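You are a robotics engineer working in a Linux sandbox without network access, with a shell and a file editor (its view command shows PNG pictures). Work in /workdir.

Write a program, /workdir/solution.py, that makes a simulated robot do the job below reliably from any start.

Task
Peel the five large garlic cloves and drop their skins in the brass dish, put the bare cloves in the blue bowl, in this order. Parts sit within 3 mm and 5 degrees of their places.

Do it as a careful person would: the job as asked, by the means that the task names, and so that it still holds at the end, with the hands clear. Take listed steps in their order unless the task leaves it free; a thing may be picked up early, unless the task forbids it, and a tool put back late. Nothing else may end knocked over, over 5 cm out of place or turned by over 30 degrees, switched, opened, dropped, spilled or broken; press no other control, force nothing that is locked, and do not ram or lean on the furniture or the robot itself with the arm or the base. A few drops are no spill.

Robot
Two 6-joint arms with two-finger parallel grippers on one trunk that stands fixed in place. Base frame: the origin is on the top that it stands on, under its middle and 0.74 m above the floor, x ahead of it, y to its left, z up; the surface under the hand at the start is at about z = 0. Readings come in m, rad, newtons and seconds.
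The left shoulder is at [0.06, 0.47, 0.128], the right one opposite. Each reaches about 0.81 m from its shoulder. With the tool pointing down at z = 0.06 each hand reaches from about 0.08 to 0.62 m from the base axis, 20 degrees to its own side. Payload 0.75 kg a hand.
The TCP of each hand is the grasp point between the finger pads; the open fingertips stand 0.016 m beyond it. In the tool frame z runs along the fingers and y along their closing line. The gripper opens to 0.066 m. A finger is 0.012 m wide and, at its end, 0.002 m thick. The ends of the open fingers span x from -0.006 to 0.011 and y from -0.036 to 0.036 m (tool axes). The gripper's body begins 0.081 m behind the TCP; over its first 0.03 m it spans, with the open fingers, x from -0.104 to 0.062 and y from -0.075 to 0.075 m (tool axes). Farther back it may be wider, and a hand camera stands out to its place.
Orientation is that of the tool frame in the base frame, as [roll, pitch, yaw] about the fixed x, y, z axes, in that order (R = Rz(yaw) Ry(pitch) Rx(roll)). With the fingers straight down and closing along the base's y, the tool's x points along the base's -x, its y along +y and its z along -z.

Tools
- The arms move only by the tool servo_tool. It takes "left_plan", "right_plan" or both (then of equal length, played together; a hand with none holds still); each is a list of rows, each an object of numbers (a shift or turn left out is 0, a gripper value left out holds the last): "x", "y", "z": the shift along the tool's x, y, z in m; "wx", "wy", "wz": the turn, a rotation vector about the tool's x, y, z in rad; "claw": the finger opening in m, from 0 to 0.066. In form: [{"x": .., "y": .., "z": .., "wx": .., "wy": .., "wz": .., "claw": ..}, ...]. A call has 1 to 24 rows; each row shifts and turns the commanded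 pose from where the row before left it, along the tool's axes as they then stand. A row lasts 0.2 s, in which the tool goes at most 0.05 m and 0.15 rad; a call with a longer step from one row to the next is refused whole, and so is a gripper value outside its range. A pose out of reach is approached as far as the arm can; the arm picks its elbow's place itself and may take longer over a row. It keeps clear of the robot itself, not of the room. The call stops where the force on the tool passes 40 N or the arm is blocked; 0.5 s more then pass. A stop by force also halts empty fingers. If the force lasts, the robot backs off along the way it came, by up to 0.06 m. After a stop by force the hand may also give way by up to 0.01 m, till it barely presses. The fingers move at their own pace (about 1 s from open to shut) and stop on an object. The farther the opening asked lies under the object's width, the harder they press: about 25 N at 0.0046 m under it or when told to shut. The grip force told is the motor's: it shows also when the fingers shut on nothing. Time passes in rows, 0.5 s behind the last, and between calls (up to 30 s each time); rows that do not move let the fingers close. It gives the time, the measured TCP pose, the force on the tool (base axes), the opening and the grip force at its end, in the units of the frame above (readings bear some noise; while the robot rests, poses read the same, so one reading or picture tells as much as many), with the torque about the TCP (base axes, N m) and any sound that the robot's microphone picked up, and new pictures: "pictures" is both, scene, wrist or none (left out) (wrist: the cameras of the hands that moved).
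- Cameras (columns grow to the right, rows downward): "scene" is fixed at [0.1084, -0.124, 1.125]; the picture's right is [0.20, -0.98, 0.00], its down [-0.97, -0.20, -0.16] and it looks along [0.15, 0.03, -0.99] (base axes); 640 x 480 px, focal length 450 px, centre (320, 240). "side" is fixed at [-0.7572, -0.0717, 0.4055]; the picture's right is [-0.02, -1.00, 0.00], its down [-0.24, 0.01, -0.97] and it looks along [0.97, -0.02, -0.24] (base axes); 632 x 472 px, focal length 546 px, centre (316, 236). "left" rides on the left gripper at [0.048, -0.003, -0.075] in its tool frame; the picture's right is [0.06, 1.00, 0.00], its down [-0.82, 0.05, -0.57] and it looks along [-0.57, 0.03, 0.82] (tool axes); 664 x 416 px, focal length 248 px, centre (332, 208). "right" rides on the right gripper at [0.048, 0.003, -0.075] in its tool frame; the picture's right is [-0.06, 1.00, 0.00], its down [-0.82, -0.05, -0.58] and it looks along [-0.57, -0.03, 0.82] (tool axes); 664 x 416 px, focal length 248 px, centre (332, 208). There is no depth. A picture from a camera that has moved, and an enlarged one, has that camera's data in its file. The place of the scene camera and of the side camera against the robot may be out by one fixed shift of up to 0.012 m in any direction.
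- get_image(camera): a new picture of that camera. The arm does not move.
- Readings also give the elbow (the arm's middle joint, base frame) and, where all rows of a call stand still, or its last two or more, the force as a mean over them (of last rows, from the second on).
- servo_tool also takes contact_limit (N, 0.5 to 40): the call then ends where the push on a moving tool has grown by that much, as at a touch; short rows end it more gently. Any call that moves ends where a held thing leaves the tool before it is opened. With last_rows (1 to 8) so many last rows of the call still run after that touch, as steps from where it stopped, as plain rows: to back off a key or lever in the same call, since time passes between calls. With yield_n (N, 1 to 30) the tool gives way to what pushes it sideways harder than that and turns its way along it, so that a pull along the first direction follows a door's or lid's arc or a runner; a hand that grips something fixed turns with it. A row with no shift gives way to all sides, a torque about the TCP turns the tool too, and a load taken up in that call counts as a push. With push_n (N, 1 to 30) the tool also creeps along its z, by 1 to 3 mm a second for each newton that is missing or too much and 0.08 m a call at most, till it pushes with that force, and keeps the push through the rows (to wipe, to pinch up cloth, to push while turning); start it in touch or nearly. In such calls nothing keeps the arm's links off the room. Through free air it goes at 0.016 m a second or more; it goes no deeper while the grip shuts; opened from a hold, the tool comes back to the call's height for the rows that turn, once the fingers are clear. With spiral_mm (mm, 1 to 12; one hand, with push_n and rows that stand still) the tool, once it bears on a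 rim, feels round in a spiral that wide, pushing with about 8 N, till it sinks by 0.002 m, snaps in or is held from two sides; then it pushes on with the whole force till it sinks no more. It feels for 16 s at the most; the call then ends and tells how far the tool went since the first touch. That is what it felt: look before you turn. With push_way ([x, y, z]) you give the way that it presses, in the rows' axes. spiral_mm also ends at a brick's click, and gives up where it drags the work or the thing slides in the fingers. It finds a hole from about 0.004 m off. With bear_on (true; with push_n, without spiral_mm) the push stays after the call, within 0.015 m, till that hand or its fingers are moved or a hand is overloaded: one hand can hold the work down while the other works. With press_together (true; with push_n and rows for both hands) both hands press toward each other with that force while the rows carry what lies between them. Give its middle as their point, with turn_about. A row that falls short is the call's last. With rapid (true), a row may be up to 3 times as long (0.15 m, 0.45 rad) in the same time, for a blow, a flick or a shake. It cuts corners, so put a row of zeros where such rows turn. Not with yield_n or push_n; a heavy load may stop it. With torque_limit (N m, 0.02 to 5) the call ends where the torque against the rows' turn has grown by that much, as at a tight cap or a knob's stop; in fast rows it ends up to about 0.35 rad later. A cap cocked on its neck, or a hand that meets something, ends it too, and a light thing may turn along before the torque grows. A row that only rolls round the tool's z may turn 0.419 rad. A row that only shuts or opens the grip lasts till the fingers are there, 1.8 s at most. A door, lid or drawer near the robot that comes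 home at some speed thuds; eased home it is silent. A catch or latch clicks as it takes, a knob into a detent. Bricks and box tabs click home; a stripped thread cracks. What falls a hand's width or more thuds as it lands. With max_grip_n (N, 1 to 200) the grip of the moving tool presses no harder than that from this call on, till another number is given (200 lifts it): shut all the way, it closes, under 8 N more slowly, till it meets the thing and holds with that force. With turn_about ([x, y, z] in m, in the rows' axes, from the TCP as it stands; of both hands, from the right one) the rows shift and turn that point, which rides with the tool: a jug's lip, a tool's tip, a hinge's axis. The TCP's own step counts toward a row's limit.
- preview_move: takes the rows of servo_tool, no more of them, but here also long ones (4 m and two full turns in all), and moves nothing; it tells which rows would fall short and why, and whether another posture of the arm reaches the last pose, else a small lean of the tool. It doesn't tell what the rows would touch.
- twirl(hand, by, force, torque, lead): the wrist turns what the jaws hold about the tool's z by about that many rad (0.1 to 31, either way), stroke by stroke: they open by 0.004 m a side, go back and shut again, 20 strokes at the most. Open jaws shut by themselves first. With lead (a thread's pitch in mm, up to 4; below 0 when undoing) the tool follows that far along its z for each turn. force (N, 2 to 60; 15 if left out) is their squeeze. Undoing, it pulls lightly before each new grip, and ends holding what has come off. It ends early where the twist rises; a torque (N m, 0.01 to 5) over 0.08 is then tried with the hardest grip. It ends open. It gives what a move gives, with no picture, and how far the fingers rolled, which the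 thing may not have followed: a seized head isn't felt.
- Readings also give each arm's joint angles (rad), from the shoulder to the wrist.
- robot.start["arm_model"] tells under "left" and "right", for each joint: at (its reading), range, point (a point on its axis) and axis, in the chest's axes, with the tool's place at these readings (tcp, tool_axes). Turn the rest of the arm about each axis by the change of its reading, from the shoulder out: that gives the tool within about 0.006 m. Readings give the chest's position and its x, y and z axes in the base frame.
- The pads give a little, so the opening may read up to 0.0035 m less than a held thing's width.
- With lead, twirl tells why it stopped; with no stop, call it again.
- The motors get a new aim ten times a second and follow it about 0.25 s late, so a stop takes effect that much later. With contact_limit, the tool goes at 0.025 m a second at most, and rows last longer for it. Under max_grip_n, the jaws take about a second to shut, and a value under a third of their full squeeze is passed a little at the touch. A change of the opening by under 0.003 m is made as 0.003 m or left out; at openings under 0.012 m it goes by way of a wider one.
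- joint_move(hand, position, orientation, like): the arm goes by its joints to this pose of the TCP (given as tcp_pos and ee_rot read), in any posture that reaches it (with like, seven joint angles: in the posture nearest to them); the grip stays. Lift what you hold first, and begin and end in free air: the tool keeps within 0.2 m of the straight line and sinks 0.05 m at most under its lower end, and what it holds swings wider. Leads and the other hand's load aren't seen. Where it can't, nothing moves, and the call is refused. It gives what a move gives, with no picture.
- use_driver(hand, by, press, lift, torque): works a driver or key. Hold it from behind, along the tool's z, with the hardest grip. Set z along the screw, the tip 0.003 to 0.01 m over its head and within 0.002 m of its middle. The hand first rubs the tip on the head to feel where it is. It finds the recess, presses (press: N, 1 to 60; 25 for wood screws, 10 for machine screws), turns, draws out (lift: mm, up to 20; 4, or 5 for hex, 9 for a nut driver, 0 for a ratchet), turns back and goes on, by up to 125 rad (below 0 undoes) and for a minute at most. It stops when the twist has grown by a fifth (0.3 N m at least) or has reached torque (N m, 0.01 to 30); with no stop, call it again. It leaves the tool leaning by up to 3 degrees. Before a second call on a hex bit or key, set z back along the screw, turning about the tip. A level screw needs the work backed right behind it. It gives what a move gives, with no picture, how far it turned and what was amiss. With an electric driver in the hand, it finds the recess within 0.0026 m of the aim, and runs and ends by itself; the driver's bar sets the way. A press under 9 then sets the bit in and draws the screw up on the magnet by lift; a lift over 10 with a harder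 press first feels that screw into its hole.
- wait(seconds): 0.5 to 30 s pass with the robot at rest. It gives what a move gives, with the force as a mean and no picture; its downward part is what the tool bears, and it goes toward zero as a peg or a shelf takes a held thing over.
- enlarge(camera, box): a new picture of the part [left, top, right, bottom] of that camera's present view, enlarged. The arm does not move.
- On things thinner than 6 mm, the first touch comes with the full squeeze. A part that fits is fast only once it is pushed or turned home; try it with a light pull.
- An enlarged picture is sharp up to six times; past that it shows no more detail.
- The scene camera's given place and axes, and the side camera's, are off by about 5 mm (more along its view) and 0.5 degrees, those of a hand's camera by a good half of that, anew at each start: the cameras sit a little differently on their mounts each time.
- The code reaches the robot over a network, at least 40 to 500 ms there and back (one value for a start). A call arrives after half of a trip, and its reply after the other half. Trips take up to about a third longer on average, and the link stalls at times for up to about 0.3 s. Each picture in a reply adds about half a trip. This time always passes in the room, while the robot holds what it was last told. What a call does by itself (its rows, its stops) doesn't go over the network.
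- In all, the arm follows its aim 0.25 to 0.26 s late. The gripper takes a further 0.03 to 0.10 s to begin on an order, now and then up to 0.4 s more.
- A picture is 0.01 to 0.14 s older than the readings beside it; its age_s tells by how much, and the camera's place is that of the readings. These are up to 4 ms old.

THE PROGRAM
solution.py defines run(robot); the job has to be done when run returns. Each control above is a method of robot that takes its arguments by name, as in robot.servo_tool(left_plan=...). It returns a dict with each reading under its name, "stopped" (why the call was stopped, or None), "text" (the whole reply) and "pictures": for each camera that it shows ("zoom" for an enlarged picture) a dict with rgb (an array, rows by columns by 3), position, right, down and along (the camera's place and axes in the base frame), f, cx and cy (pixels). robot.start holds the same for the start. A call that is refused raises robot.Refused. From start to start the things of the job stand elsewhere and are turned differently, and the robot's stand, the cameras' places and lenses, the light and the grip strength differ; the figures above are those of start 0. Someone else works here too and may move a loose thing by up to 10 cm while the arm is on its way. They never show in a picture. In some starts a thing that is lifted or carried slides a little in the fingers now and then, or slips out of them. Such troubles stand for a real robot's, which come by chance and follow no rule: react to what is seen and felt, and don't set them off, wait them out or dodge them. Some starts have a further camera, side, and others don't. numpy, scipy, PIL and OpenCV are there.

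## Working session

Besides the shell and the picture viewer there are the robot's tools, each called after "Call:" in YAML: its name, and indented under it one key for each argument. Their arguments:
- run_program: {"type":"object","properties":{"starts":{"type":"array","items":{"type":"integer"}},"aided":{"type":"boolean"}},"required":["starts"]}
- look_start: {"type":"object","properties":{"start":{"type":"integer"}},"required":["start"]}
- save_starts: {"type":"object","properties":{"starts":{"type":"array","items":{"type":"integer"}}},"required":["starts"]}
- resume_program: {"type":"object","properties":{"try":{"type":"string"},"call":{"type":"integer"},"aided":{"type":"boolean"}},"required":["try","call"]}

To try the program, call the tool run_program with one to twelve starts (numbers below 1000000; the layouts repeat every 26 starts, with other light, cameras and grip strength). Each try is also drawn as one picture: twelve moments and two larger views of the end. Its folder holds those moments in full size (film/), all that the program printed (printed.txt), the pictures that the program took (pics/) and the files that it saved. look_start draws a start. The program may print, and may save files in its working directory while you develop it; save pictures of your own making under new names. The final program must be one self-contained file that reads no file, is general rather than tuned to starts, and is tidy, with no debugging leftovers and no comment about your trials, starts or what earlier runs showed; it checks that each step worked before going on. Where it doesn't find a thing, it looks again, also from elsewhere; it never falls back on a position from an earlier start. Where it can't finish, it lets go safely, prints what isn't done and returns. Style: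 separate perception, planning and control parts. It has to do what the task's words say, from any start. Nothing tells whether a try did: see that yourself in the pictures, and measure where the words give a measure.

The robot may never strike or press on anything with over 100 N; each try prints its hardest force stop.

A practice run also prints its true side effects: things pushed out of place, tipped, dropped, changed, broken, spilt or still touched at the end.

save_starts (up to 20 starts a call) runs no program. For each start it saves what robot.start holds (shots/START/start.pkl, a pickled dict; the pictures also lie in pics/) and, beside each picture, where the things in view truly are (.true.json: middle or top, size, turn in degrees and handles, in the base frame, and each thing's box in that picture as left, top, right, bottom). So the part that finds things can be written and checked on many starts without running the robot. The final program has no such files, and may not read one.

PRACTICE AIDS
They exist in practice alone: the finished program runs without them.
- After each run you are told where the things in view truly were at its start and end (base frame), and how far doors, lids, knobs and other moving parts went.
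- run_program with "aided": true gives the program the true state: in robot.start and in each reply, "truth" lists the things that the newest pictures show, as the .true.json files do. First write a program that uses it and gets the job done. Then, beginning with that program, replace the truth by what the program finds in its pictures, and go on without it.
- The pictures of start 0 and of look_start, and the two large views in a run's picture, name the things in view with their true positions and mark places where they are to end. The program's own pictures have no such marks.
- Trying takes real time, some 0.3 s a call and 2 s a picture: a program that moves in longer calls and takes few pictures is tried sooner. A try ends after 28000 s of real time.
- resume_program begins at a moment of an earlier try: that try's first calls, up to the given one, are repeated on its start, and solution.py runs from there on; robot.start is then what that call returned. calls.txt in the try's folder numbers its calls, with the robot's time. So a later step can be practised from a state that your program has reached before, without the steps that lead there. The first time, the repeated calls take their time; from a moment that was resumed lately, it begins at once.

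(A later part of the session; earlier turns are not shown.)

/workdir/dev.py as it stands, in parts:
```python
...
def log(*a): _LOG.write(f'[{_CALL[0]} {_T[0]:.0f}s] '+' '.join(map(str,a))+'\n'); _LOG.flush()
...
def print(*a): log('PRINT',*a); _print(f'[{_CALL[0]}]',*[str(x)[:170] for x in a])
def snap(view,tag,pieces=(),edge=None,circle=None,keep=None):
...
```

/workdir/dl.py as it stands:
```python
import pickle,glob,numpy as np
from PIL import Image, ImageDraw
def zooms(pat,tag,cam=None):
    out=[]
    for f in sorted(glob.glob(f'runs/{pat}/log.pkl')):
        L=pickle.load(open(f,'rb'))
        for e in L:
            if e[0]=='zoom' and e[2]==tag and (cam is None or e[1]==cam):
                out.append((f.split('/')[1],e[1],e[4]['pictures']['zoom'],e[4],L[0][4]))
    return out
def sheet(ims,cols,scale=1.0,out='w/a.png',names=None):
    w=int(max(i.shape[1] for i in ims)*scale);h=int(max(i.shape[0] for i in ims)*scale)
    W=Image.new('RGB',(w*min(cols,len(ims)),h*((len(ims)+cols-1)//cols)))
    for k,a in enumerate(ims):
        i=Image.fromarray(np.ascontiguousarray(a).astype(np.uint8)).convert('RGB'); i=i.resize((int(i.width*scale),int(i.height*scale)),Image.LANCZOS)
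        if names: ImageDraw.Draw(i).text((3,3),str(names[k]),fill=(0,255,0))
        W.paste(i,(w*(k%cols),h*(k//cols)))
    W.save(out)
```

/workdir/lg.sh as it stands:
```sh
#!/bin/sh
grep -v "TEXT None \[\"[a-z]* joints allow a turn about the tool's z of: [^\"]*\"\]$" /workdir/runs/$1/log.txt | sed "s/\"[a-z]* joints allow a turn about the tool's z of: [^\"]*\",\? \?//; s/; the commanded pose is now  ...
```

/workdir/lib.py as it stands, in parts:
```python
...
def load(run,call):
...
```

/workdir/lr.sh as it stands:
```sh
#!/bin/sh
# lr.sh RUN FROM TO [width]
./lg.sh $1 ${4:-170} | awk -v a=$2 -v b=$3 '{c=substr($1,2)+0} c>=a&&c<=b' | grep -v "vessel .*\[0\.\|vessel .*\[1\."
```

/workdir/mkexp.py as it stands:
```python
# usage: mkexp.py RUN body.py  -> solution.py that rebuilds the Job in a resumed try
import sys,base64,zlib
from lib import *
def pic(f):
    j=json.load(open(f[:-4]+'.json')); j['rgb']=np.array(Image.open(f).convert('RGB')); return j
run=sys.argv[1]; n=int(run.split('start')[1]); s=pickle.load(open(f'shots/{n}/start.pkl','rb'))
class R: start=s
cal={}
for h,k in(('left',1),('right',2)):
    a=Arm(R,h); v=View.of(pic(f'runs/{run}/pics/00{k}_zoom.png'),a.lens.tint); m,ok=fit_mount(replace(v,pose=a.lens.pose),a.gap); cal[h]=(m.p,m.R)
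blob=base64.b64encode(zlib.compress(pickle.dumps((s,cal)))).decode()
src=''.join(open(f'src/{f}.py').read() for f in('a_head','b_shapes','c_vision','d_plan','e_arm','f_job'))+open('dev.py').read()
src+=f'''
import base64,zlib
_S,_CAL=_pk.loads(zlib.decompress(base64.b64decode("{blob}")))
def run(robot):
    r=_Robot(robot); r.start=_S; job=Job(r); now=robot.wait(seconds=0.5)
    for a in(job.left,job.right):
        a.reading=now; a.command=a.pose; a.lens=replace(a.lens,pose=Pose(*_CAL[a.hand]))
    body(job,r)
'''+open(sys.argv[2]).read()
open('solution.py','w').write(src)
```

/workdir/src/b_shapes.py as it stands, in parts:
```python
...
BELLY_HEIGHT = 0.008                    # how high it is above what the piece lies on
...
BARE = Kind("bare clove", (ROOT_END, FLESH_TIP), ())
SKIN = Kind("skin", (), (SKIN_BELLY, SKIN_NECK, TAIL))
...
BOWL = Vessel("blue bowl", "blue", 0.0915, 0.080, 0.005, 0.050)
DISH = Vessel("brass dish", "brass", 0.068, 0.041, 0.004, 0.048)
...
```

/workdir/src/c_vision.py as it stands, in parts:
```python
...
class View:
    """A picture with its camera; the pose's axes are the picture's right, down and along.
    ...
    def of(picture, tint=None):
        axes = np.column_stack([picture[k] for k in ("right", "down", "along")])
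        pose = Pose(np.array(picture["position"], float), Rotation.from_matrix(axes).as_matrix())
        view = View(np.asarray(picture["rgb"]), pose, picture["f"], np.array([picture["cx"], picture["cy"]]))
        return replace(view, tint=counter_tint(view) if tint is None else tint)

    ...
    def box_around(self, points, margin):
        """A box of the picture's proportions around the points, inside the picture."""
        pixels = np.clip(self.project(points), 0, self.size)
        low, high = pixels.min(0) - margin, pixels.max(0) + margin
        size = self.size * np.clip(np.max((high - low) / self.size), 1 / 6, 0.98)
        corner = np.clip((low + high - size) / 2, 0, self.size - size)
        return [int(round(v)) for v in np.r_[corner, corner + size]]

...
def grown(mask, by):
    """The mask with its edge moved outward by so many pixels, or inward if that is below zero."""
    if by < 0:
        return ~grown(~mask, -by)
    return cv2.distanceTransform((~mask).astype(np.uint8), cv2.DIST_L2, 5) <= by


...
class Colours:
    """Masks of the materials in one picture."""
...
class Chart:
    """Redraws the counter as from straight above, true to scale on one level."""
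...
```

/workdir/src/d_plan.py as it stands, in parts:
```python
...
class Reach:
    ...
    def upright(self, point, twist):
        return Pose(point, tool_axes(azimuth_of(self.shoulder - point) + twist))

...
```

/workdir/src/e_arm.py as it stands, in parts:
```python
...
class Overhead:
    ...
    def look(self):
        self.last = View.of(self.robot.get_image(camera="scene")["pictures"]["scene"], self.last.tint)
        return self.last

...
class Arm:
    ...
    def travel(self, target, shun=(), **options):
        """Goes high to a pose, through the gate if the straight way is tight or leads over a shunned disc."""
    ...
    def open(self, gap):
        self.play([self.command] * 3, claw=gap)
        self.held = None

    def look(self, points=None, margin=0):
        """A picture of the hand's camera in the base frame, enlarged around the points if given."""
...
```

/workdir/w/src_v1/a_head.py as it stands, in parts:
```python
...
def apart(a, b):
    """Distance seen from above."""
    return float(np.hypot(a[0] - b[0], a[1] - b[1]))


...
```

View /workdir/w/a.png

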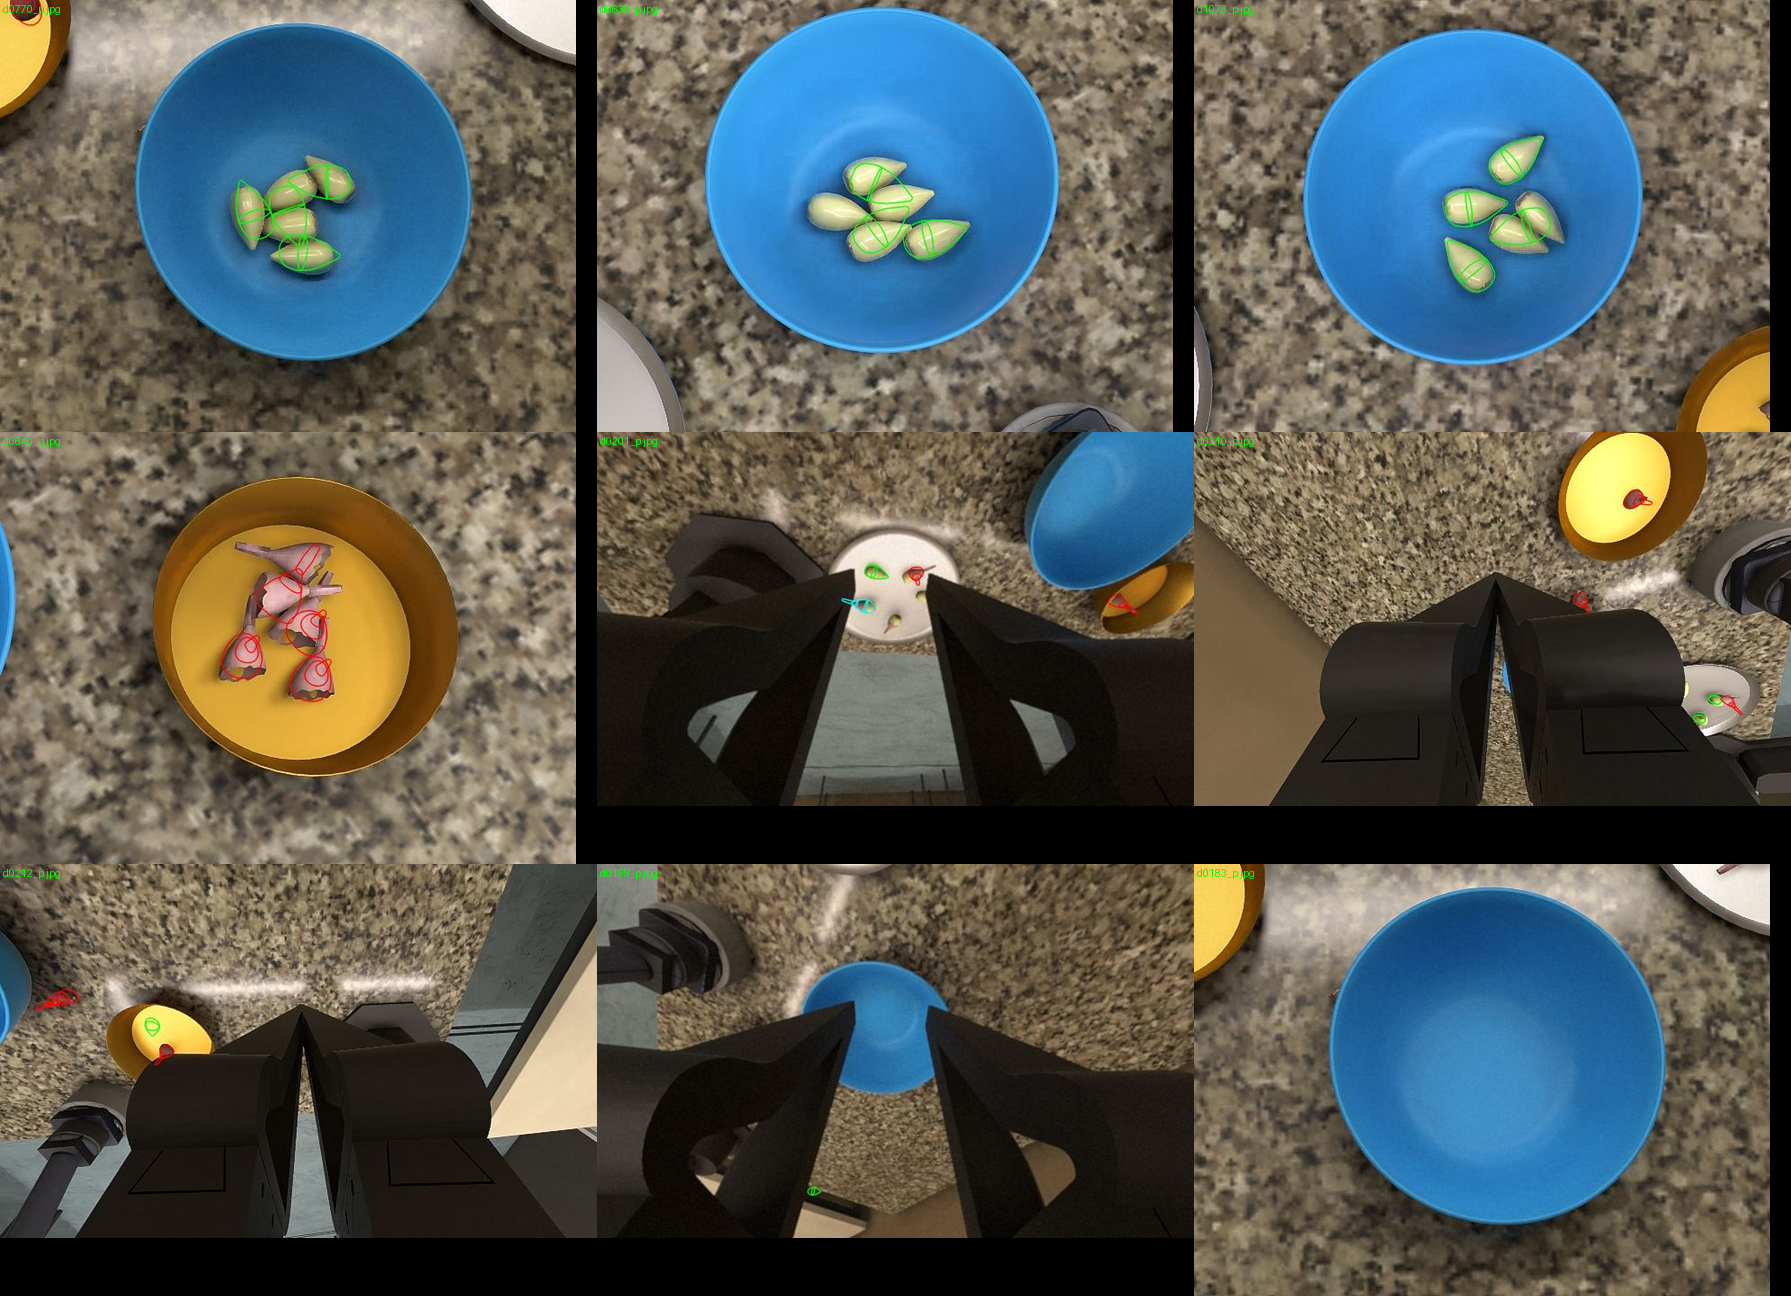

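```bash
cd /workdir && cat > t9.py <<'EOF'
from lib import *
import re,sys
def area(view,middle,vessel,kind):
    cell=0.001; chart,colours=Chart(view,vessel.floor+BELLY_HEIGHT,cell),Colours(view)
    mask=chart.mask(colours.skin if kind is SKIN else colours.flesh)
    mask=grown(grown(grown(mask,1),-2.5),1.5)&(np.hypot(*(chart.points-middle)[...,:2].transpose(2,0,1))<vessel.radius-0.005)
    return mask.sum()
for run in sys.argv[1:]:
    L=open(f'runs/{run}/log.txt').read().split('\n'); T={int(l.split()[0]):eval(l.split('truth ')[1]) for l in open(f'runs/{run}/trace.txt') if ' truth ' in l}
    out={'b':[],'s':[]}
    for i,l in enumerate(L):
        if '>> survey' in l:
            c=int(l[1:].split()[0]); m=[np.r_[eval(re.search(r' (\[[-\d., ]+\])',x)[1]),0]*1e-3 for x in L[i+2:i+4]]
            for k,ves,kind,mid,nm in((3,BOWL,BARE,m[0],'garli'),(4,DISH,SKIN,m[1],'clove')):
                v,_=load(run,c+k); n=sum(t[0]==nm and apart(np.array(t[1])*1e-3,mid)<0.065 and t[1][2]>7 for t in T[c+k]); a=area(v,mid,ves,kind)
                e=(n,int(a/max(n,1)))
                if not out[kind.name[0]] or out[kind.name[0]][-1][0]!=n: out[kind.name[0]].append(e)
    print(run,out)
EOF
python t9.py 012_start2 012_start6 012_start7 012_start19; ./lr.sh 012_start6 440 467; ./lr.sh 012_start6 385 400;  cat runs/012*/trace.txt | grep -v truth | awk -F'F \\[' '{split($2,a,"[],]"); print int(a[3])}' | sort -n | uniq -c | tr '\n' ' '
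```

```text
012_start2 {'b': [(0, 0), (1, 350), (2, 370), (3, 369), (4, 398), (5, 401)], 's': [(0, 0), (1, 355), (2, 359), (3, 355), (4, 353), (5, 359)]}
012_start6 {'b': [(0, 0), (1, 366), (2, 407), (3, 416), (4, 411), (5, 421)], 's': [(0, 0), (1, 362), (2, 355), (3, 358), (4, 370), (5, 383)]}
012_start7 {'b': [(0, 0), (1, 233), (2, 339), (3, 363), (4, 385), (5, 385)], 's': [(0, 0), (1, 335), (2, 334), (3, 341), (4, 330)]}
012_start19 {'b': [(0, 0), (1, 383), (2, 440), (3, 438), (4, 436), (5, 427)], 's': [(0, 0), (1, 263), (2, 256), (3, 290), (4, 282)]}
[440 675s] pieces [('b', [189, -24], -105, 0.7)]
[441 675s] pieces [('s', [91, -209], -68, 1.0), ('s', [53, -201], 'up', 0.95), ('s', [78, -180], 'up', 0.91), ('s', [73, -213], 'up', 0.88)]
[442 675s] pieces [('u', [86, -210], -53, 0.78), ('s', [78, -182], 'up', 0.89), ('s', [53, -203], 'up', 0.89), ('s', [109, -219], 128, 0.63)]
[443 675s] pieces [('s', [80, -211], -38, 1.0), ('s', [54, -203], 'up', 0.88), ('s', [78, -181], 'up', 0.88), ('s', [97, -206], 'up', 0.82)]
[444 675s] pieces [('s', [93, -211], 'up', 1.0), ('s', [78, -182], 'up', 0.88), ('b', [140, 265], -135, 0.84), ('b', [162, 203], -98, 0.82), ('b', [136, 219], 60, 0.68), 
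[445 675s] pieces [('b', [138, 263], -135, 0.84), ('b', [161, 202], -98, 0.83), ('b', [136, 217], 68, 0.69), ('b', [222, 236], -98, 0.92)]
[446 675s] pieces []
[447 675s] pieces [('s', [92, -216], 'up', 1.0), ('s', [102, -230], 'up', 0.82)]
[448 675s] pieces [('b', [189, -26], -105, 0.62), ('b', [222, 236], -98, 0.93)]
[449 675s] pieces [('b', [138, 263], -135, 0.83), ('b', [161, 204], -105, 0.82), ('b', [134, 209], -83, 0.72), ('b', [222, 237], -98, 0.9)]
[449 675s] >> pick bare clove[138.0, 262.0, 11.0]
[451 687s] pieces [('b', [129, 230], -98, 0.83), ('b', [134, 283], -120, 0.84), ('b', [218, 261], -98, 0.87)]
[452 687s] measure b ok mis 0.1 cov 0.95 moved [1.2, 2.0, 6.7] [-5.2, 3.4, -9.8]
[453 690s]   settle l 1 calls, off [1.4, -1.7, 3.2] [0.4, -0.0, 0.1] lag [-1.3, 1.3, -2.5] F [0.5, -0.3, 2.8]
[454 690s] measure b ok mis 0.1 cov 0.95 moved [2.0, 0.1, -1.8] [-5.8, 3.4, 0.5]
[455 692s]   settle l 1 calls, off [1.2, 0.7, -0.1] [0.1, -0.1, -0.2] lag [-2.6, 0.8, -2.6] F [0.4, -0.6, 3.6]
[456 692s] measure b ok mis 0.1 cov 0.94 moved [3.2, 3.5, 5.6] [28.1, 5.6, 2.1]
[459 696s]   settle l 3 calls, off [-0.9, 0.9, -0.1] [-0.2, -0.1, 0.7] lag [-2.2, 3.1, -6.7] F [1.7, -2.8, -4.5]
[460 696s] measure b ok mis 0.3 cov 0.94 moved [-1.9, -3.9, -7.0] [-4.2, 2.1, -3.3]
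[462 699s]   settle l 2 calls, off [0.5, -1.2, -0.3] [0.3, 0.1, 0.0] lag [-2.1, 1.2, -4.8] F [-1.1, 0.9, 1.8]
[463 699s] measure b ok mis 0.2 cov 0.93 moved [3.6, 5.5, 8.3] [37.9, -0.3, 5.5]
[465 702s]   settle l 2 calls, off [-1.0, 0.8, -0.9] [-0.4, -0.3, 0.1] lag [-1.5, 2.1, -7.7] F [1.9, -2.5, -3.5]
[466 702s] measure b ok mis 0.1 cov 0.95 moved [-4.0, -6.1, -8.5] [-3.5, 4.4, -4.5]
[466 702s] PRINT Trying again: the fingers can't get around the bare clove
[386 604s]   settle r 4 calls, off [0.6, 0.5, -1.2] [-0.1, 0.2, 0.2] lag [0.8, -3.3, -4.2] F [-8.5, -9.8, -1.4]
[387 604s] measure s ok mis 0.2 cov 0.95 moved [-0.0, -2.0, -11.3] [2.4, 1.5, 2.3]
[391 610s]   settle r 4 calls, off [0.8, 0.2, -0.6] [-0.3, 0.1, 0.1] lag [1.6, -5.2, -10.1] F [-5.2, -7.1, -2.2]
[392 610s] measure s ok mis 0.2 cov 0.94 moved [-0.5, 0.7, -0.7] [0.4, 6.7, 1.5]
[393 613s]   grip r 0.0176 4.9 at [411.8, -53.6, 24.6] q [0.87, 0.79, 1.03, -0.0, 1.32, 2.06]
[395 616s] >> put right brass dish
[399 624s] TEXT stopped in row 7 (right hand): the held thing left the tool ['stopped in row 7 (right hand): the held thing left the tool']
[399 624s] PRINT Could not put a piece down: the right hand stopped: stopped in row 7 (right hand): the held thing left the tool
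      2 -7      10 -6      59 -5     134 -4     129 -3     118 -2     174 -1     399 0     195 1     220 2     263 3      60 4       1 6       1 7       1 11       1 19       1 21       1 33 
```

```bash
cd /workdir && cat > w/body1.py <<'EOF'
def body(job,robot):
    L,R=job.left,job.right
    v=View.of(_S['pictures']['side']); p=np.array([.22,.02,.03])
    z=View.of(robot.enlarge(camera='side',box=v.box_around(p+np.array([[0,.1,.06],[0,-.1,-.04]]),0))['pictures']['zoom']); snap(z,'side')
    z=View.of(robot.enlarge(camera='side',box=v.box_around(np.array([.1,-.1,.03])+np.array([[0,.1,.06],[0,-.1,-.04]]),0))['pictures']['zoom']); snap(z,'side')
    for tw,pt in ((0,(0.36,-0.10,0.13)),(1.5,(0.36,-0.10,0.13)),(-1.5,(0.36,-0.10,0.13)),(0,(0.2,-0.14,0.14))):
        R.travel(R.reach.upright(np.array(pt),tw),claw=0.066); snap(R.look(),'w')
EOF
python mkexp.py 012_start19 w/body1.py; python - <<'EOF'
import pickle
print([n for n in range(26) if 'side' in pickle.load(open(f'/workdir/shots/{n}/start.pkl','rb'))['pictures']])
EOF
```

```text
[0, 1, 2, 3, 4, 5, 6, 7, 8, 9, 10, 11, 12, 13, 14, 15, 16, 17, 18, 19, 20, 21, 22, 23, 24, 25]
```

Call:
resume_program:
  try: "012_start19"
  call: 180

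```text
start 19: the program ran to its end; ended at 274 s after 11 calls; force stops 0; side effects: none; picture: runs/015_start19/film.png
truly, at the start (base frame, m): large clove skin middle [0.005, 0.259, 0.01], turned -112.0 degrees; large clove skin middle [0.053, 0.195, 0.01], turned -27.0 degrees; large clove skin middle [0.121, 0.222, 0.01], turned 26.0 degrees; large clove skin middle [0.122, 0.3, 0.01], turned 113.0 degrees; large clove skin middle [0.049, 0.322, 0.01], turned -179.0 degrees; large garlic clove middle [0.02, 0.254, 0.012], turned -112.0 degrees; large garlic clove middle [0.059, 0.21, 0.012], turned -27.0 degrees; large garlic clove middle [0.113, 0.236, 0.012], turned 26.0 degrees; large garlic clove middle [0.109, 0.293, 0.012], turned 113.0 degrees; large garlic clove middle [0.051, 0.306, 0.012], turned -179.0 degrees; steel plate middle [0.07, 0.26, 0.007], turned -94.0 degrees; peeling bowl middle [0.24, 0.05, 0.04], turned -90.0 degrees
truly, at the end (base frame, m): large clove skin middle [0.005, 0.259, 0.01], turned -112.0 degrees; large clove skin middle [0.199, -0.014, 0.005], turned -43.0 degrees; large clove skin middle [0.121, 0.222, 0.01], turned 26.0 degrees; large clove skin middle [0.104, -0.127, 0.023], turned 51.0 degrees; large clove skin middle [0.049, 0.322, 0.01], turned -179.0 degrees; large garlic clove middle [0.02, 0.254, 0.012], turned -112.0 degrees; large garlic clove middle [0.075, 0.208, 0.012], turned -9.0 degrees; large garlic clove middle [0.113, 0.236, 0.012], turned 26.0 degrees; large garlic clove middle [0.109, 0.29, 0.011], turned -17.0 degrees; large garlic clove middle [0.051, 0.306, 0.012], turned -179.0 degrees; brass dish middle [0.12, -0.14, 0.021], turned -90.0 degrees; peeling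 bowl middle [0.24, 0.05, 0.04], turned -90.0 degrees; steel plate middle [0.07, 0.26, 0.007], turned -94.0 degrees
```

```bash
cd /workdir && wc -l src/*.py dev.py && cat src/a_head.py src/b_shapes.py
```

```text
   89 src/a_head.py
  119 src/b_shapes.py
  325 src/c_vision.py
  214 src/d_plan.py
  164 src/e_arm.py
  293 src/f_job.py
   67 dev.py
 1271 total
"""Peel five garlic cloves with two arms.

The left hand holds a clove by its bare root end, the right hand pinches the skin's tail, draws the
skin off and drops it in the brass dish. The bare cloves wait on the plate until all skins are in
the dish, and then go into the blue bowl.

The fixed camera tells roughly where things are. Each grip is then guided by the camera of the hand
that grips, by fitting the clove's outline, because the joint readings are too coarse for it.
"""
from contextlib import suppress
from dataclasses import dataclass, replace
from functools import cache
from itertools import islice

import cv2
import numpy as np
from scipy import ndimage
from scipy.optimize import least_squares
from scipy.spatial import Delaunay, KDTree
from scipy.spatial.transform import Rotation

UP = np.array([0.0, 0.0, 1.0])


class Trouble(Exception):
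    """A step did not work; the message says which."""


# ======================================================================================
# Geometry
# ======================================================================================

def unit(v):
    return np.asarray(v, float) / np.linalg.norm(v)


def turn(rotvec):
    return Rotation.from_rotvec(rotvec).as_matrix()


def turn_of(matrix):
    return Rotation.from_matrix(matrix).as_rotvec()


def heading(azimuth):
    return np.array([np.cos(azimuth), np.sin(azimuth), 0.0])


def azimuth_of(v):
    return float(np.arctan2(v[1], v[0]))


def wrapped(angle):
    return (angle + np.pi) % (2 * np.pi) - np.pi


def at_height(p, z):
    return np.array([p[0], p[1], z])


def apart(a, b):
    """Distance seen from above."""
    return float(np.hypot(a[0] - b[0], a[1] - b[1]))


@dataclass(frozen=True)
class Pose:
    p: np.ndarray
    R: np.ndarray

    def __matmul__(self, other):
        return Pose(self.p + self.R @ other.p, self.R @ other.R)

    def inverse(self):
        return Pose(-self.R.T @ self.p, self.R.T)

    def place(self, points):
        return np.asarray(points, float) @ self.R.T + self.p

    def shifted(self, by):
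        return Pose(self.p + by, self.R)


def tool_axes(azimuth, lean=0.0):
    """Fingers down, the camera side facing `azimuth`; with `lean` the fingers point that way too."""
    x = heading(azimuth)
    return np.column_stack([x, np.cross(-UP, x), -UP]) @ turn([0.0, lean, 0.0])


# ======================================================================================
# What is known of the things and of the fingers
# ======================================================================================

CLOVES = 5
COUNTER = np.array([[-0.06, -0.60], [0.66, 0.58]])     # its least and greatest x and y


def rings(profile, section):
    """Points of a body along x, from (station, radius) in mm and a section's Fourier terms."""
    angle = np.arange(20) * np.pi / 10
    bulge = 1 + sum(c * np.cos(k * angle) + s * np.sin(k * angle) for k, c, s in section)
    return 1e-3 * np.array([[x, r * b * np.sin(a), r * b * np.cos(a)]
                            for x, r in profile for a, b in zip(angle, bulge)])


# A clove's frame starts at its root end; x runs to the tail and z is up while it lies.
SECTION = ((2, -0.055, 0.055), (3, 0.06, 0.005))
ROOT_END = rings(((-0.1, 3.5), (1.5, 6.15), (4, 7.9), (8.5, 9.1), (13, 9.4)), SECTION)
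FLESH_TIP = rings(((13, 9.3), (18.5, 8.6), (23.5, 7.0), (28, 4.9), (35.5, 1.0)), SECTION)
SKIN_BELLY = rings(((13, 9.45), (18.5, 9.08), (23.5, 7.56), (28, 5.47)), SECTION)
SKIN_NECK = rings(((28, 5.47), (33, 2.7), (36.2, 1.46)), SECTION)
TAIL = np.vstack([rings(((36.2, 2.25),), ((2, 0.11, 0.16),)), rings(((44, 1.7),), ((2, -0.4, 0.05),)),
                  rings(((51.9, 1.47),), ((2, -0.22, -0.05),))])
BELLY = np.array([0.018, 0.0, 0.0])     # a point inside every kind of piece
BELLY_HEIGHT = 0.008                    # how high it is above what the piece lies on
LYING_DROOP = np.radians(11.3)


@dataclass(frozen=True, eq=False)
class Kind:
    """A clove in its skin, a bare clove or an empty skin, as convex parts of each material."""
    name: str
    flesh: tuple
    skin: tuple

    @property
    def parts(self):
        return self.flesh + self.skin


WHOLE = Kind("unpeeled clove", (ROOT_END,), (SKIN_BELLY, SKIN_NECK, TAIL))
BARE = Kind("bare clove", (ROOT_END, FLESH_TIP), ())
SKIN = Kind("skin", (), (SKIN_BELLY, SKIN_NECK, TAIL))


@dataclass(frozen=True)
class Piece:
    kind: Kind
    pose: Pose

    @staticmethod
    def resting(kind, belly, azimuth, standing=False):
        """A piece that lies on its side, or a skin that stands on its open end."""
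        R = turn(azimuth * UP) @ turn([0.0, -np.pi / 2 if standing else LYING_DROOP, 0.0])
        return Piece(kind, Pose(belly - R @ BELLY, R))

    @property
    def standing(self):
        return bool(self.axis[2] > 0.7)

    @property
    def azimuth(self):
        return azimuth_of(-self.pose.R[:, 2] if self.standing else self.axis)

    @property
    def belly(self):
        return self.pose.place(BELLY)

    @property
    def axis(self):
        return self.pose.R[:, 0]

    @property
    def points(self):
        return self.pose.place(np.vstack(self.kind.parts))

    def at(self, station):
        return self.pose.place([station, 0.0, 0.0])

    def carried(self, frame):
        return Piece(self.kind, frame @ self.pose)

    def shifted(self, by):
        return Piece(self.kind, self.pose.shifted(by))


@dataclass(frozen=True)
class Vessel:
    name: str
    material: str
    radius: float
    rim: float          # heights above the counter
    floor: float
    room: float         # radius of the floor


PLATE = Vessel("plate", "steel", 0.105, 0.014, 0.003, 0.087)
BOWL = Vessel("blue bowl", "blue", 0.0915, 0.080, 0.005, 0.050)
DISH = Vessel("brass dish", "brass", 0.068, 0.041, 0.004, 0.048)

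TIP_Z = 0.0155                          # the fingertips' end, in the tool frame
TIP_NEAR, TIP_FAR = 0.0089, -0.0012     # their corners along the tool's x


def fingertip_edges(gap):
    """Points on the outline of both fingertips as the hand's camera sees it, and their tangents."""
    points, tangents = [], []
    for side in (-1, 1):
        y = gap / 2 - 0.0001
        corners = np.array([[TIP_NEAR + 0.0026, y + 0.0084, TIP_Z - 0.014], [TIP_NEAR, y + 0.0015, TIP_Z],
                            [TIP_NEAR, y, TIP_Z], [TIP_FAR, y, TIP_Z],
                            [TIP_FAR - 0.0049, y + 0.00135, TIP_Z - 0.014]]) * [1, side, 1]
        for a, b, count in zip(corners, corners[1:], (14, 2, 8, 14)):
            points.append(a + np.linspace(0.15, 0.85, count)[:, None] * (b - a))
            tangents.append(np.tile(unit(a - b) * side, (count, 1)))
    return np.vstack(points), np.vstack(tangents)
```

```bash
cd /workdir && cat src/c_vision.py
```

```text
# ======================================================================================
# Perception
# ======================================================================================

@dataclass(frozen=True)
class View:
    """A picture with its camera; the pose's axes are the picture's right, down and along.

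    `tint` is how the counter looks to this camera. All colours are judged against it.
    """
    rgb: np.ndarray
    pose: Pose
    f: float
    centre: np.ndarray
    tint: np.ndarray = None

    @staticmethod
    def of(picture, tint=None):
        axes = np.column_stack([picture[k] for k in ("right", "down", "along")])
        pose = Pose(np.array(picture["position"], float), Rotation.from_matrix(axes).as_matrix())
        view = View(np.asarray(picture["rgb"]), pose, picture["f"], np.array([picture["cx"], picture["cy"]]))
        return replace(view, tint=counter_tint(view) if tint is None else tint)

    @property
    def size(self):
        return np.array(self.rgb.shape[1::-1])

    def depth(self, points):
        return (points - self.pose.p) @ self.pose.R[:, 2]

    def project(self, points):
        local = (np.asarray(points, float) - self.pose.p) @ self.pose.R
        return self.centre + self.f * local[..., :2] / np.maximum(local[..., 2:], 1e-3)

    def rays(self, pixels):
        flat = (np.asarray(pixels, float) - self.centre) / self.f
        return np.concatenate([flat, np.ones_like(flat[..., :1])], -1) @ self.pose.R.T

    def shows(self, points):
        pixels = self.project(points)
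        return np.all((pixels >= 0) & (pixels <= self.size), axis=-1)

    def box_around(self, points, margin):
        """A box of the picture's proportions around the points, inside the picture."""
        pixels = np.clip(self.project(points), 0, self.size)
        low, high = pixels.min(0) - margin, pixels.max(0) + margin
        size = self.size * np.clip(np.max((high - low) / self.size), 1 / 6, 0.98)
        corner = np.clip((low + high - size) / 2, 0, self.size - size)
        return [int(round(v)) for v in np.r_[corner, corner + size]]

    def silhouette(self, parts, pose):
        mask = np.zeros(self.rgb.shape[:2], np.uint8)
        for part in parts:
            corners = np.clip(self.project(pose.place(part)), -5000, 5000)
            cv2.fillConvexPoly(mask, cv2.convexHull(corners.astype(np.int32)), 1)
        return mask > 0


def sample(image, pixels):
    x, y = (np.atleast_2d(pixels[..., k] - 0.5).astype(np.float32) for k in (0, 1))
    values = cv2.remap(image, x, y, cv2.INTER_LINEAR, borderMode=cv2.BORDER_REPLICATE)
    return values.reshape(pixels.shape[:-1] + image.shape[2:])


def blurred(image, sigma):
    return cv2.GaussianBlur(image.astype(np.float32), (0, 0), sigma)


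def grown(mask, by):
    """The mask with its edge moved outward by so many pixels, or inward if that is below zero."""
    if by < 0:
        return ~grown(~mask, -by)
    return cv2.distanceTransform((~mask).astype(np.uint8), cv2.DIST_L2, 5) <= by


def chroma(rgb):
    """Per pixel: log(red / green), log(green / blue) and brightness."""
    smooth = blurred(rgb, 1.2)
    log = np.log(smooth + 6)
    return np.dstack([log[..., 0] - log[..., 1], log[..., 1] - log[..., 2], smooth.mean(2)])


def level_grid(low, high, cell, z):
    axes = [np.arange(a, b, cell) for a, b in zip(low, high)]
    return np.stack(np.meshgrid(*axes, [z], indexing="ij"), -1)[:, :, 0]


def counter_tint(view):
    grid = level_grid((0.0, -0.5), (0.56, 0.5), 0.008, 0.0)
    values = sample(chroma(view.rgb), view.project(grid[view.shows(grid)]))
    return np.median(values[values[:, 2] > 0.6 * np.percentile(values[:, 2], 75)], axis=0)


class Colours:
    """Masks of the materials in one picture."""

    def __init__(self, view):
        values = chroma(view.rgb)
        red, yellow = values[..., 0] - view.tint[0], values[..., 1] - view.tint[1]
        light = values[..., 2] / view.tint[2]
        self.dark = light < 0.5
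        self.blue = (red < -0.3) & (yellow < -0.2)
        self.brass = (yellow > 0.45) & (red > 0.05)
        self.skin = (red - 0.4 * yellow > 0.125) & (red > 0.05) & (yellow < 0.15) & (light > 0.25)
        self.flesh = (yellow - red > 0.11) & (yellow > 0.05) & (yellow < 0.45) & (light > 0.25)


class Chart:
    """Redraws the counter as from straight above, true to scale on one level."""

    def __init__(self, view, level, cell):
        coarse = level_grid(*COUNTER, 0.01, level)
        shown = coarse[view.shows(coarse)] if view.shows(coarse).any() else coarse[0]
        self.points = level_grid(shown.min(0)[:2] - 0.01, shown.max(0)[:2] + 0.01, cell, level)
        self.pixels, self.shown = view.project(self.points), view.shows(self.points)
        self.pixels_per_cell = cell * view.f / np.abs(view.depth(shown)).min()

    def image(self, image):
        return sample(blurred(image, 0.3 * self.pixels_per_cell), self.pixels)

    def mask(self, mask):
        return (self.image(mask) > 0.5) & self.shown


def find_vessel(view, vessel):
    """The middle of a vessel's floor, found by its round edge; None if it is not in view."""
    cell = 0.002
    chart, colours = Chart(view, vessel.rim, cell), Colours(view)
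    log = np.log(chart.image(view.rgb.mean(2)) + 8)
    smooth = cv2.medianBlur(np.abs(blurred(log, 0.7) - blurred(log, 1.6)), 5) < 0.012
    smooth = grown(grown(smooth, -2), 2)
    if vessel is PLATE:
        material, radius = smooth & chart.mask(~(colours.dark | colours.blue | colours.brass)), vessel.room
    else:
        material, radius = chart.mask(getattr(colours, vessel.material)), vessel.radius
    hidden = (~chart.shown | grown(grown(chart.mask(colours.dark), -3), 6)
              | grown(grown(chart.mask(colours.skin | colours.flesh), -1.5), 6.5))
    other = ~(material | hidden)
    offsets = cell * np.arange(-60, 61)
    beyond = np.hypot(offsets, offsets[:, None]) - radius
    inside, outside = (-0.038 < beyond) & (beyond < -0.003), (0 < beyond) & (beyond < 0.025)

    def share(mask, ring):
        return cv2.filter2D(np.float32(mask), -1, np.float32(ring / ring.sum()), borderType=cv2.BORDER_CONSTANT)

    agree = np.array([share(material, inside), share(other, outside)])
    disagree = np.array([share(other, inside), share(material, outside)])
    best = np.unravel_index(np.argmax((agree - disagree).sum(0)), other.shape)
    find_vessel.dbg=(agree[:, best[0], best[1]],disagree[:, best[0], best[1]],material,other)
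    sure = all(pro[best] > max(0.2, 2.5 * contra[best]) for pro, contra in zip(agree, disagree))
    return at_height(chart.points[best], vessel.floor) if sure else None


@cache
def footprint(kind, standing):
    """Points spread evenly over a resting piece, from its belly, and what each shows: 0 flesh, 1 skin, 2 either."""
    pose = Piece.resting(kind, np.zeros(3), 0.0, standing).pose
    grid = level_grid((-0.018, -0.011), (0.037, 0.012), 0.0022, 0.0).reshape(-1, 3)
    points = grid[np.any([Delaunay(pose.place(part)[:, :2]).find_simplex(grid[:, :2]) >= 0 for part in kind.parts], 0)]
    if kind is WHOLE:
        return points, np.select([points[:, 0] < -0.008, points[:, 0] > 0.0], [0, 1], 2)
    return points, np.full(len(points), int(kind is SKIN))


def best_footprint(masks, cell):
    """The piece that explains most of the masks, placed from their corner, with its match and its cells."""
    spots = np.argwhere(grown(masks[2], -0.002 / cell))
    spots = spots[spots.sum(1) % 2 == 0]
    azimuths = np.radians(np.arange(0, 360, 7.5))
    most, best = -np.inf, (None, 0.0, None)
    for kind, standing in ((WHOLE, False), (BARE, False), (SKIN, False), (SKIN, True)) if len(spots) else ():
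        points, material = footprint(kind, standing)
        offsets = np.round(points @ turn(-azimuths[:, None] * UP) / cell).astype(int)[..., :2]
        hits = np.array([masks[material, spots[:, :1] + o[:, 0], spots[:, 1:] + o[:, 1]].sum(1) for o in offsets])
        k, spot = np.unravel_index(ndimage.gaussian_filter1d(hits * 1.0, 1, axis=0, mode="wrap").argmax(), hits.shape)
        match = hits[k, spot] / len(points)
        gain = (match - 0.3) * len(footprint(kind, False)[0])
        if gain > most:
            piece = Piece.resting(kind, at_height(cell * spots[spot], 0.0), azimuths[k], standing)
            most, best = gain, (piece, match, spots[spot] + offsets[k])
    return best


def find_pieces(view, floor=PLATE.floor):
    """The cloves and skins that lie in view."""
    cell, pad = 0.001, 36
    chart, colours = Chart(view, floor + BELLY_HEIGHT, cell), Colours(view)
    flesh, skin = (mask & ~grown(grown(grown(mask, 2), -27), 35)      # without patches too large for pieces
                   for mask in (chart.mask(colours.flesh), chart.mask(colours.skin)))
    masks = np.array([flesh, skin, grown(grown(flesh | skin, 1.5), -1.5)])
    labels, _ = ndimage.label(grown(grown(masks[2], -3.5), 22))
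    pieces = []
    for label, box in enumerate(ndimage.find_objects(labels), 1):
        left = np.pad(masks[:, box[0], box[1]] & (labels[box] == label), ((0, 0), (pad, pad), (pad, pad)))
        while True:
            piece, match, cells = best_footprint(left, cell)
            if match < 0.62:
                break
            pieces.append(piece.shifted(chart.points[box][0, 0] - [cell * pad, cell * pad, 0.0]))
            find_pieces.dbg.append(round(match,2))
            taken = np.zeros(left.shape[1:], bool)
            taken[tuple(cells.T)] = True
            left &= ~grown(taken, 2.5)
    return pieces
find_pieces.dbg=[]


def outline_points(view, mask, count=150):
    """Sub-pixel points on a blob's edge, denser where it bends, and a point just outside each."""
    contours, _ = cv2.findContours(mask.astype(np.uint8), cv2.RETR_EXTERNAL, cv2.CHAIN_APPROX_NONE)
    edge = ndimage.gaussian_filter1d(max(contours, key=len)[:, 0] + 0.5, 1.5, axis=0, mode="wrap")
    along = ndimage.gaussian_filter1d(edge, 3.0, axis=0, order=1, mode="wrap")
    outward = np.c_[-along[:, 1], along[:, 0]] / (np.linalg.norm(along, axis=1)[:, None] + 1e-9)
    share = np.cumsum(np.linalg.norm(outward - np.roll(outward, 1, 0), axis=1) + 25 / len(edge))
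    keep = np.unique(np.searchsorted(share, np.linspace(0, share[-1], count, endpoint=False)))
    edge, outward = edge[keep], outward[keep]
    steps = np.arange(-3, 4.01, 0.5)
    profile = sample(blurred(view.rgb, 0.8), edge[:, None] + steps[:, None] * outward[:, None])
    change = profile[:, 2:] - profile[:, :-2]
    grey = change.mean(2)
    weight = (grey ** 2 + 9 * ((change - grey[..., None]) ** 2).sum(2)) ** 2 + 1e-9
    return edge + outward * (weight @ steps[1:-1] / weight.sum(1))[:, None], edge + 4 * outward


def distance_to_outline(pixels, view, parts, pose):
    """Signed distance in pixels to the outline of a shape that is made of convex parts."""
    distances = []
    for part in parts:
        corners = view.project(pose.place(part))
        hull = corners[cv2.convexHull(corners.astype(np.float32), returnPoints=False)[:, 0]]
        side = np.roll(hull, -1, 0) - hull
        normal = np.c_[side[:, 1], -side[:, 0]] / (np.linalg.norm(side, axis=1)[:, None] + 1e-12)
        distances.append((pixels @ normal.T - (normal * hull).sum(1)).max(1))
    return np.min(distances, axis=0)


def fit_outline(view, edge, doubtful, guess, expected, turn_doubt, scales):
    """The pose whose outline lies on the edge points, and the misfit in m.

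    `expected` is what is known beforehand: its axes are right within `turn_doubt` (rad, about each).
    Doubtful points may be the edge of a finger in front, so they count only near or outside the outline.
    """
    depth, parts = view.depth(expected.belly), expected.kind.parts
    mm_per_pixel = 1e3 * depth / view.f

    def pose_of(x):
        R = expected.pose.R @ turn(x[3:] * 0.05)
        return Pose(guess.place(BELLY) + view.pose.R @ x[:3] * 1e-3 - R @ BELLY, R)

    def residuals(x, used, scale):
        pose = pose_of(x)
        off = distance_to_outline(edge[used], view, parts, pose) * mm_per_pixel / scale
        prior = np.r_[x[3:] * 0.05 / turn_doubt, (view.depth(pose.place(BELLY)) - depth) / 0.012]
        return np.r_[np.sign(off) * np.sqrt(np.log1p(off ** 2)), 1.5 * prior]

    x = np.r_[np.zeros(3), turn_of(expected.pose.R.T @ guess.R) / 0.05]
    used = ~doubtful if np.mean(doubtful) < 0.6 else np.ones_like(doubtful)
    for scale in scales:
        x = x + least_squares(lambda d: residuals(x + d, used, scale), np.zeros(6), max_nfev=25, ftol=1e-4).x
        off = distance_to_outline(edge, view, parts, pose_of(x)) * mm_per_pixel
        used = ~doubtful | (off > -0.6)
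    return pose_of(x), 1e-3 * np.median(np.abs(off[used])) if used.any() else np.inf


def measure(view, expected, slack, turn_doubt):
    """The piece fitted closely to its outline; None if no such piece is within `slack` of its expected place."""
    kind, colours = expected.kind, Colours(view)
    pixels_per_mm = 1e-3 * view.f / view.depth(expected.belly)
    coloured = colours.flesh & bool(kind.flesh) | colours.skin & bool(kind.skin)
    coloured = grown(ndimage.binary_fill_holes(grown(coloured, 0.6 * pixels_per_mm)), -1.2 * pixels_per_mm)
    coloured = grown(coloured, 0.6 * pixels_per_mm)
    pose = expected.pose
    for reach, scales in ((slack, (2.0, 0.7)), (0.002, (0.7, 0.3))):
        shape = view.silhouette(kind.parts, pose)
        labels, _ = ndimage.label(coloured & grown(shape, 1e3 * reach * pixels_per_mm))
        areas = np.bincount(labels.ravel(), minlength=2)[1:]
        if not shape.any() or areas.max() < 0.35 * shape.sum():
            return None
        blob = labels == areas.argmax() + 1
        if reach == slack:
            found, wanted = (view.rays(np.argwhere(mask).mean(0)[::-1]) for mask in (blob, shape))
            pose = pose.shifted((found - wanted) * view.depth(expected.belly))
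        edge, outside = outline_points(view, blob)
        real = np.all((outside > 1) & (outside < view.size - 1), axis=1) & (sample(np.float32(coloured), outside) < 0.5)
        if real.sum() < 25:
            return None
        doubtful = sample(np.float32(colours.dark), outside[real]) > 0.5
        pose, misfit = fit_outline(view, edge[real], doubtful, pose, expected, np.array(turn_doubt), scales)
    body, colour = (kind.skin, colours.skin) if kind.skin else (kind.flesh, colours.flesh)
    body = view.silhouette(body, pose) & (colour | ~colours.dark)
    measure.dbg=(pose,edge[real],misfit,colour[body].sum()/max(body.sum(),1))
    return Piece(kind, pose) if misfit < 0.0006 and colour[body].sum() > 0.65 * body.sum() else None


def fit_mount(view, gap):
    """Corrects a hand camera's pose (in the tool frame) so that the fingertips lie where it sees them."""
    points, tangents = fingertip_edges(gap)
    across = view.project(points + 1e-3 * tangents) - view.project(points)
    outward = np.c_[across[:, 1], -across[:, 0]] / np.linalg.norm(across, axis=1)[:, None]
    grey = blurred(view.rgb, 1.0).mean(2)
    light = np.log(grey + 8)
    offset = np.zeros(3)
    for span, step, reach in ((0.012, 0.0008, 4), (0.001, 0.0002, 2)):
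        axis = np.arange(-span, span + 1e-9, step)
        offsets = offset + np.stack(np.meshgrid(axis, axis, axis), -1).reshape(-1, 3)
        pixels = view.project(points + offsets[:, None])
        contrast = sample(light, pixels + reach * outward) - sample(light, pixels - reach * outward)
        scores = np.clip(contrast, -0.3, 0.7).mean(1)
        offset = offsets[scores.argmax()]
    steps = np.arange(-5, 5.1, 0.5)
    pixels = view.project(points + offset)
    profile = sample(grey, pixels[:, None] + steps[:, None] * outward[:, None])
    weight = np.maximum(profile[:, 2:] - profile[:, :-2], 0) ** 4 + 1e-9
    seen = pixels + outward * (weight @ steps[1:-1] / weight.sum(1))[:, None]

    def mount_of(x):
        return Pose(view.pose.p - offset - 1e-3 * x[:3], view.pose.R @ turn([0, 0, 0.01 * x[3]]))

    def residuals(x):
        return np.r_[((seen - replace(view, pose=mount_of(x)).project(points)) * outward).sum(1), 0.3 * x]

    fit = least_squares(residuals, np.zeros(4), loss="cauchy", f_scale=0.7)
    return mount_of(fit.x), scores.max() > 0.3 and np.median(np.abs(fit.fun)) < 0.8
```

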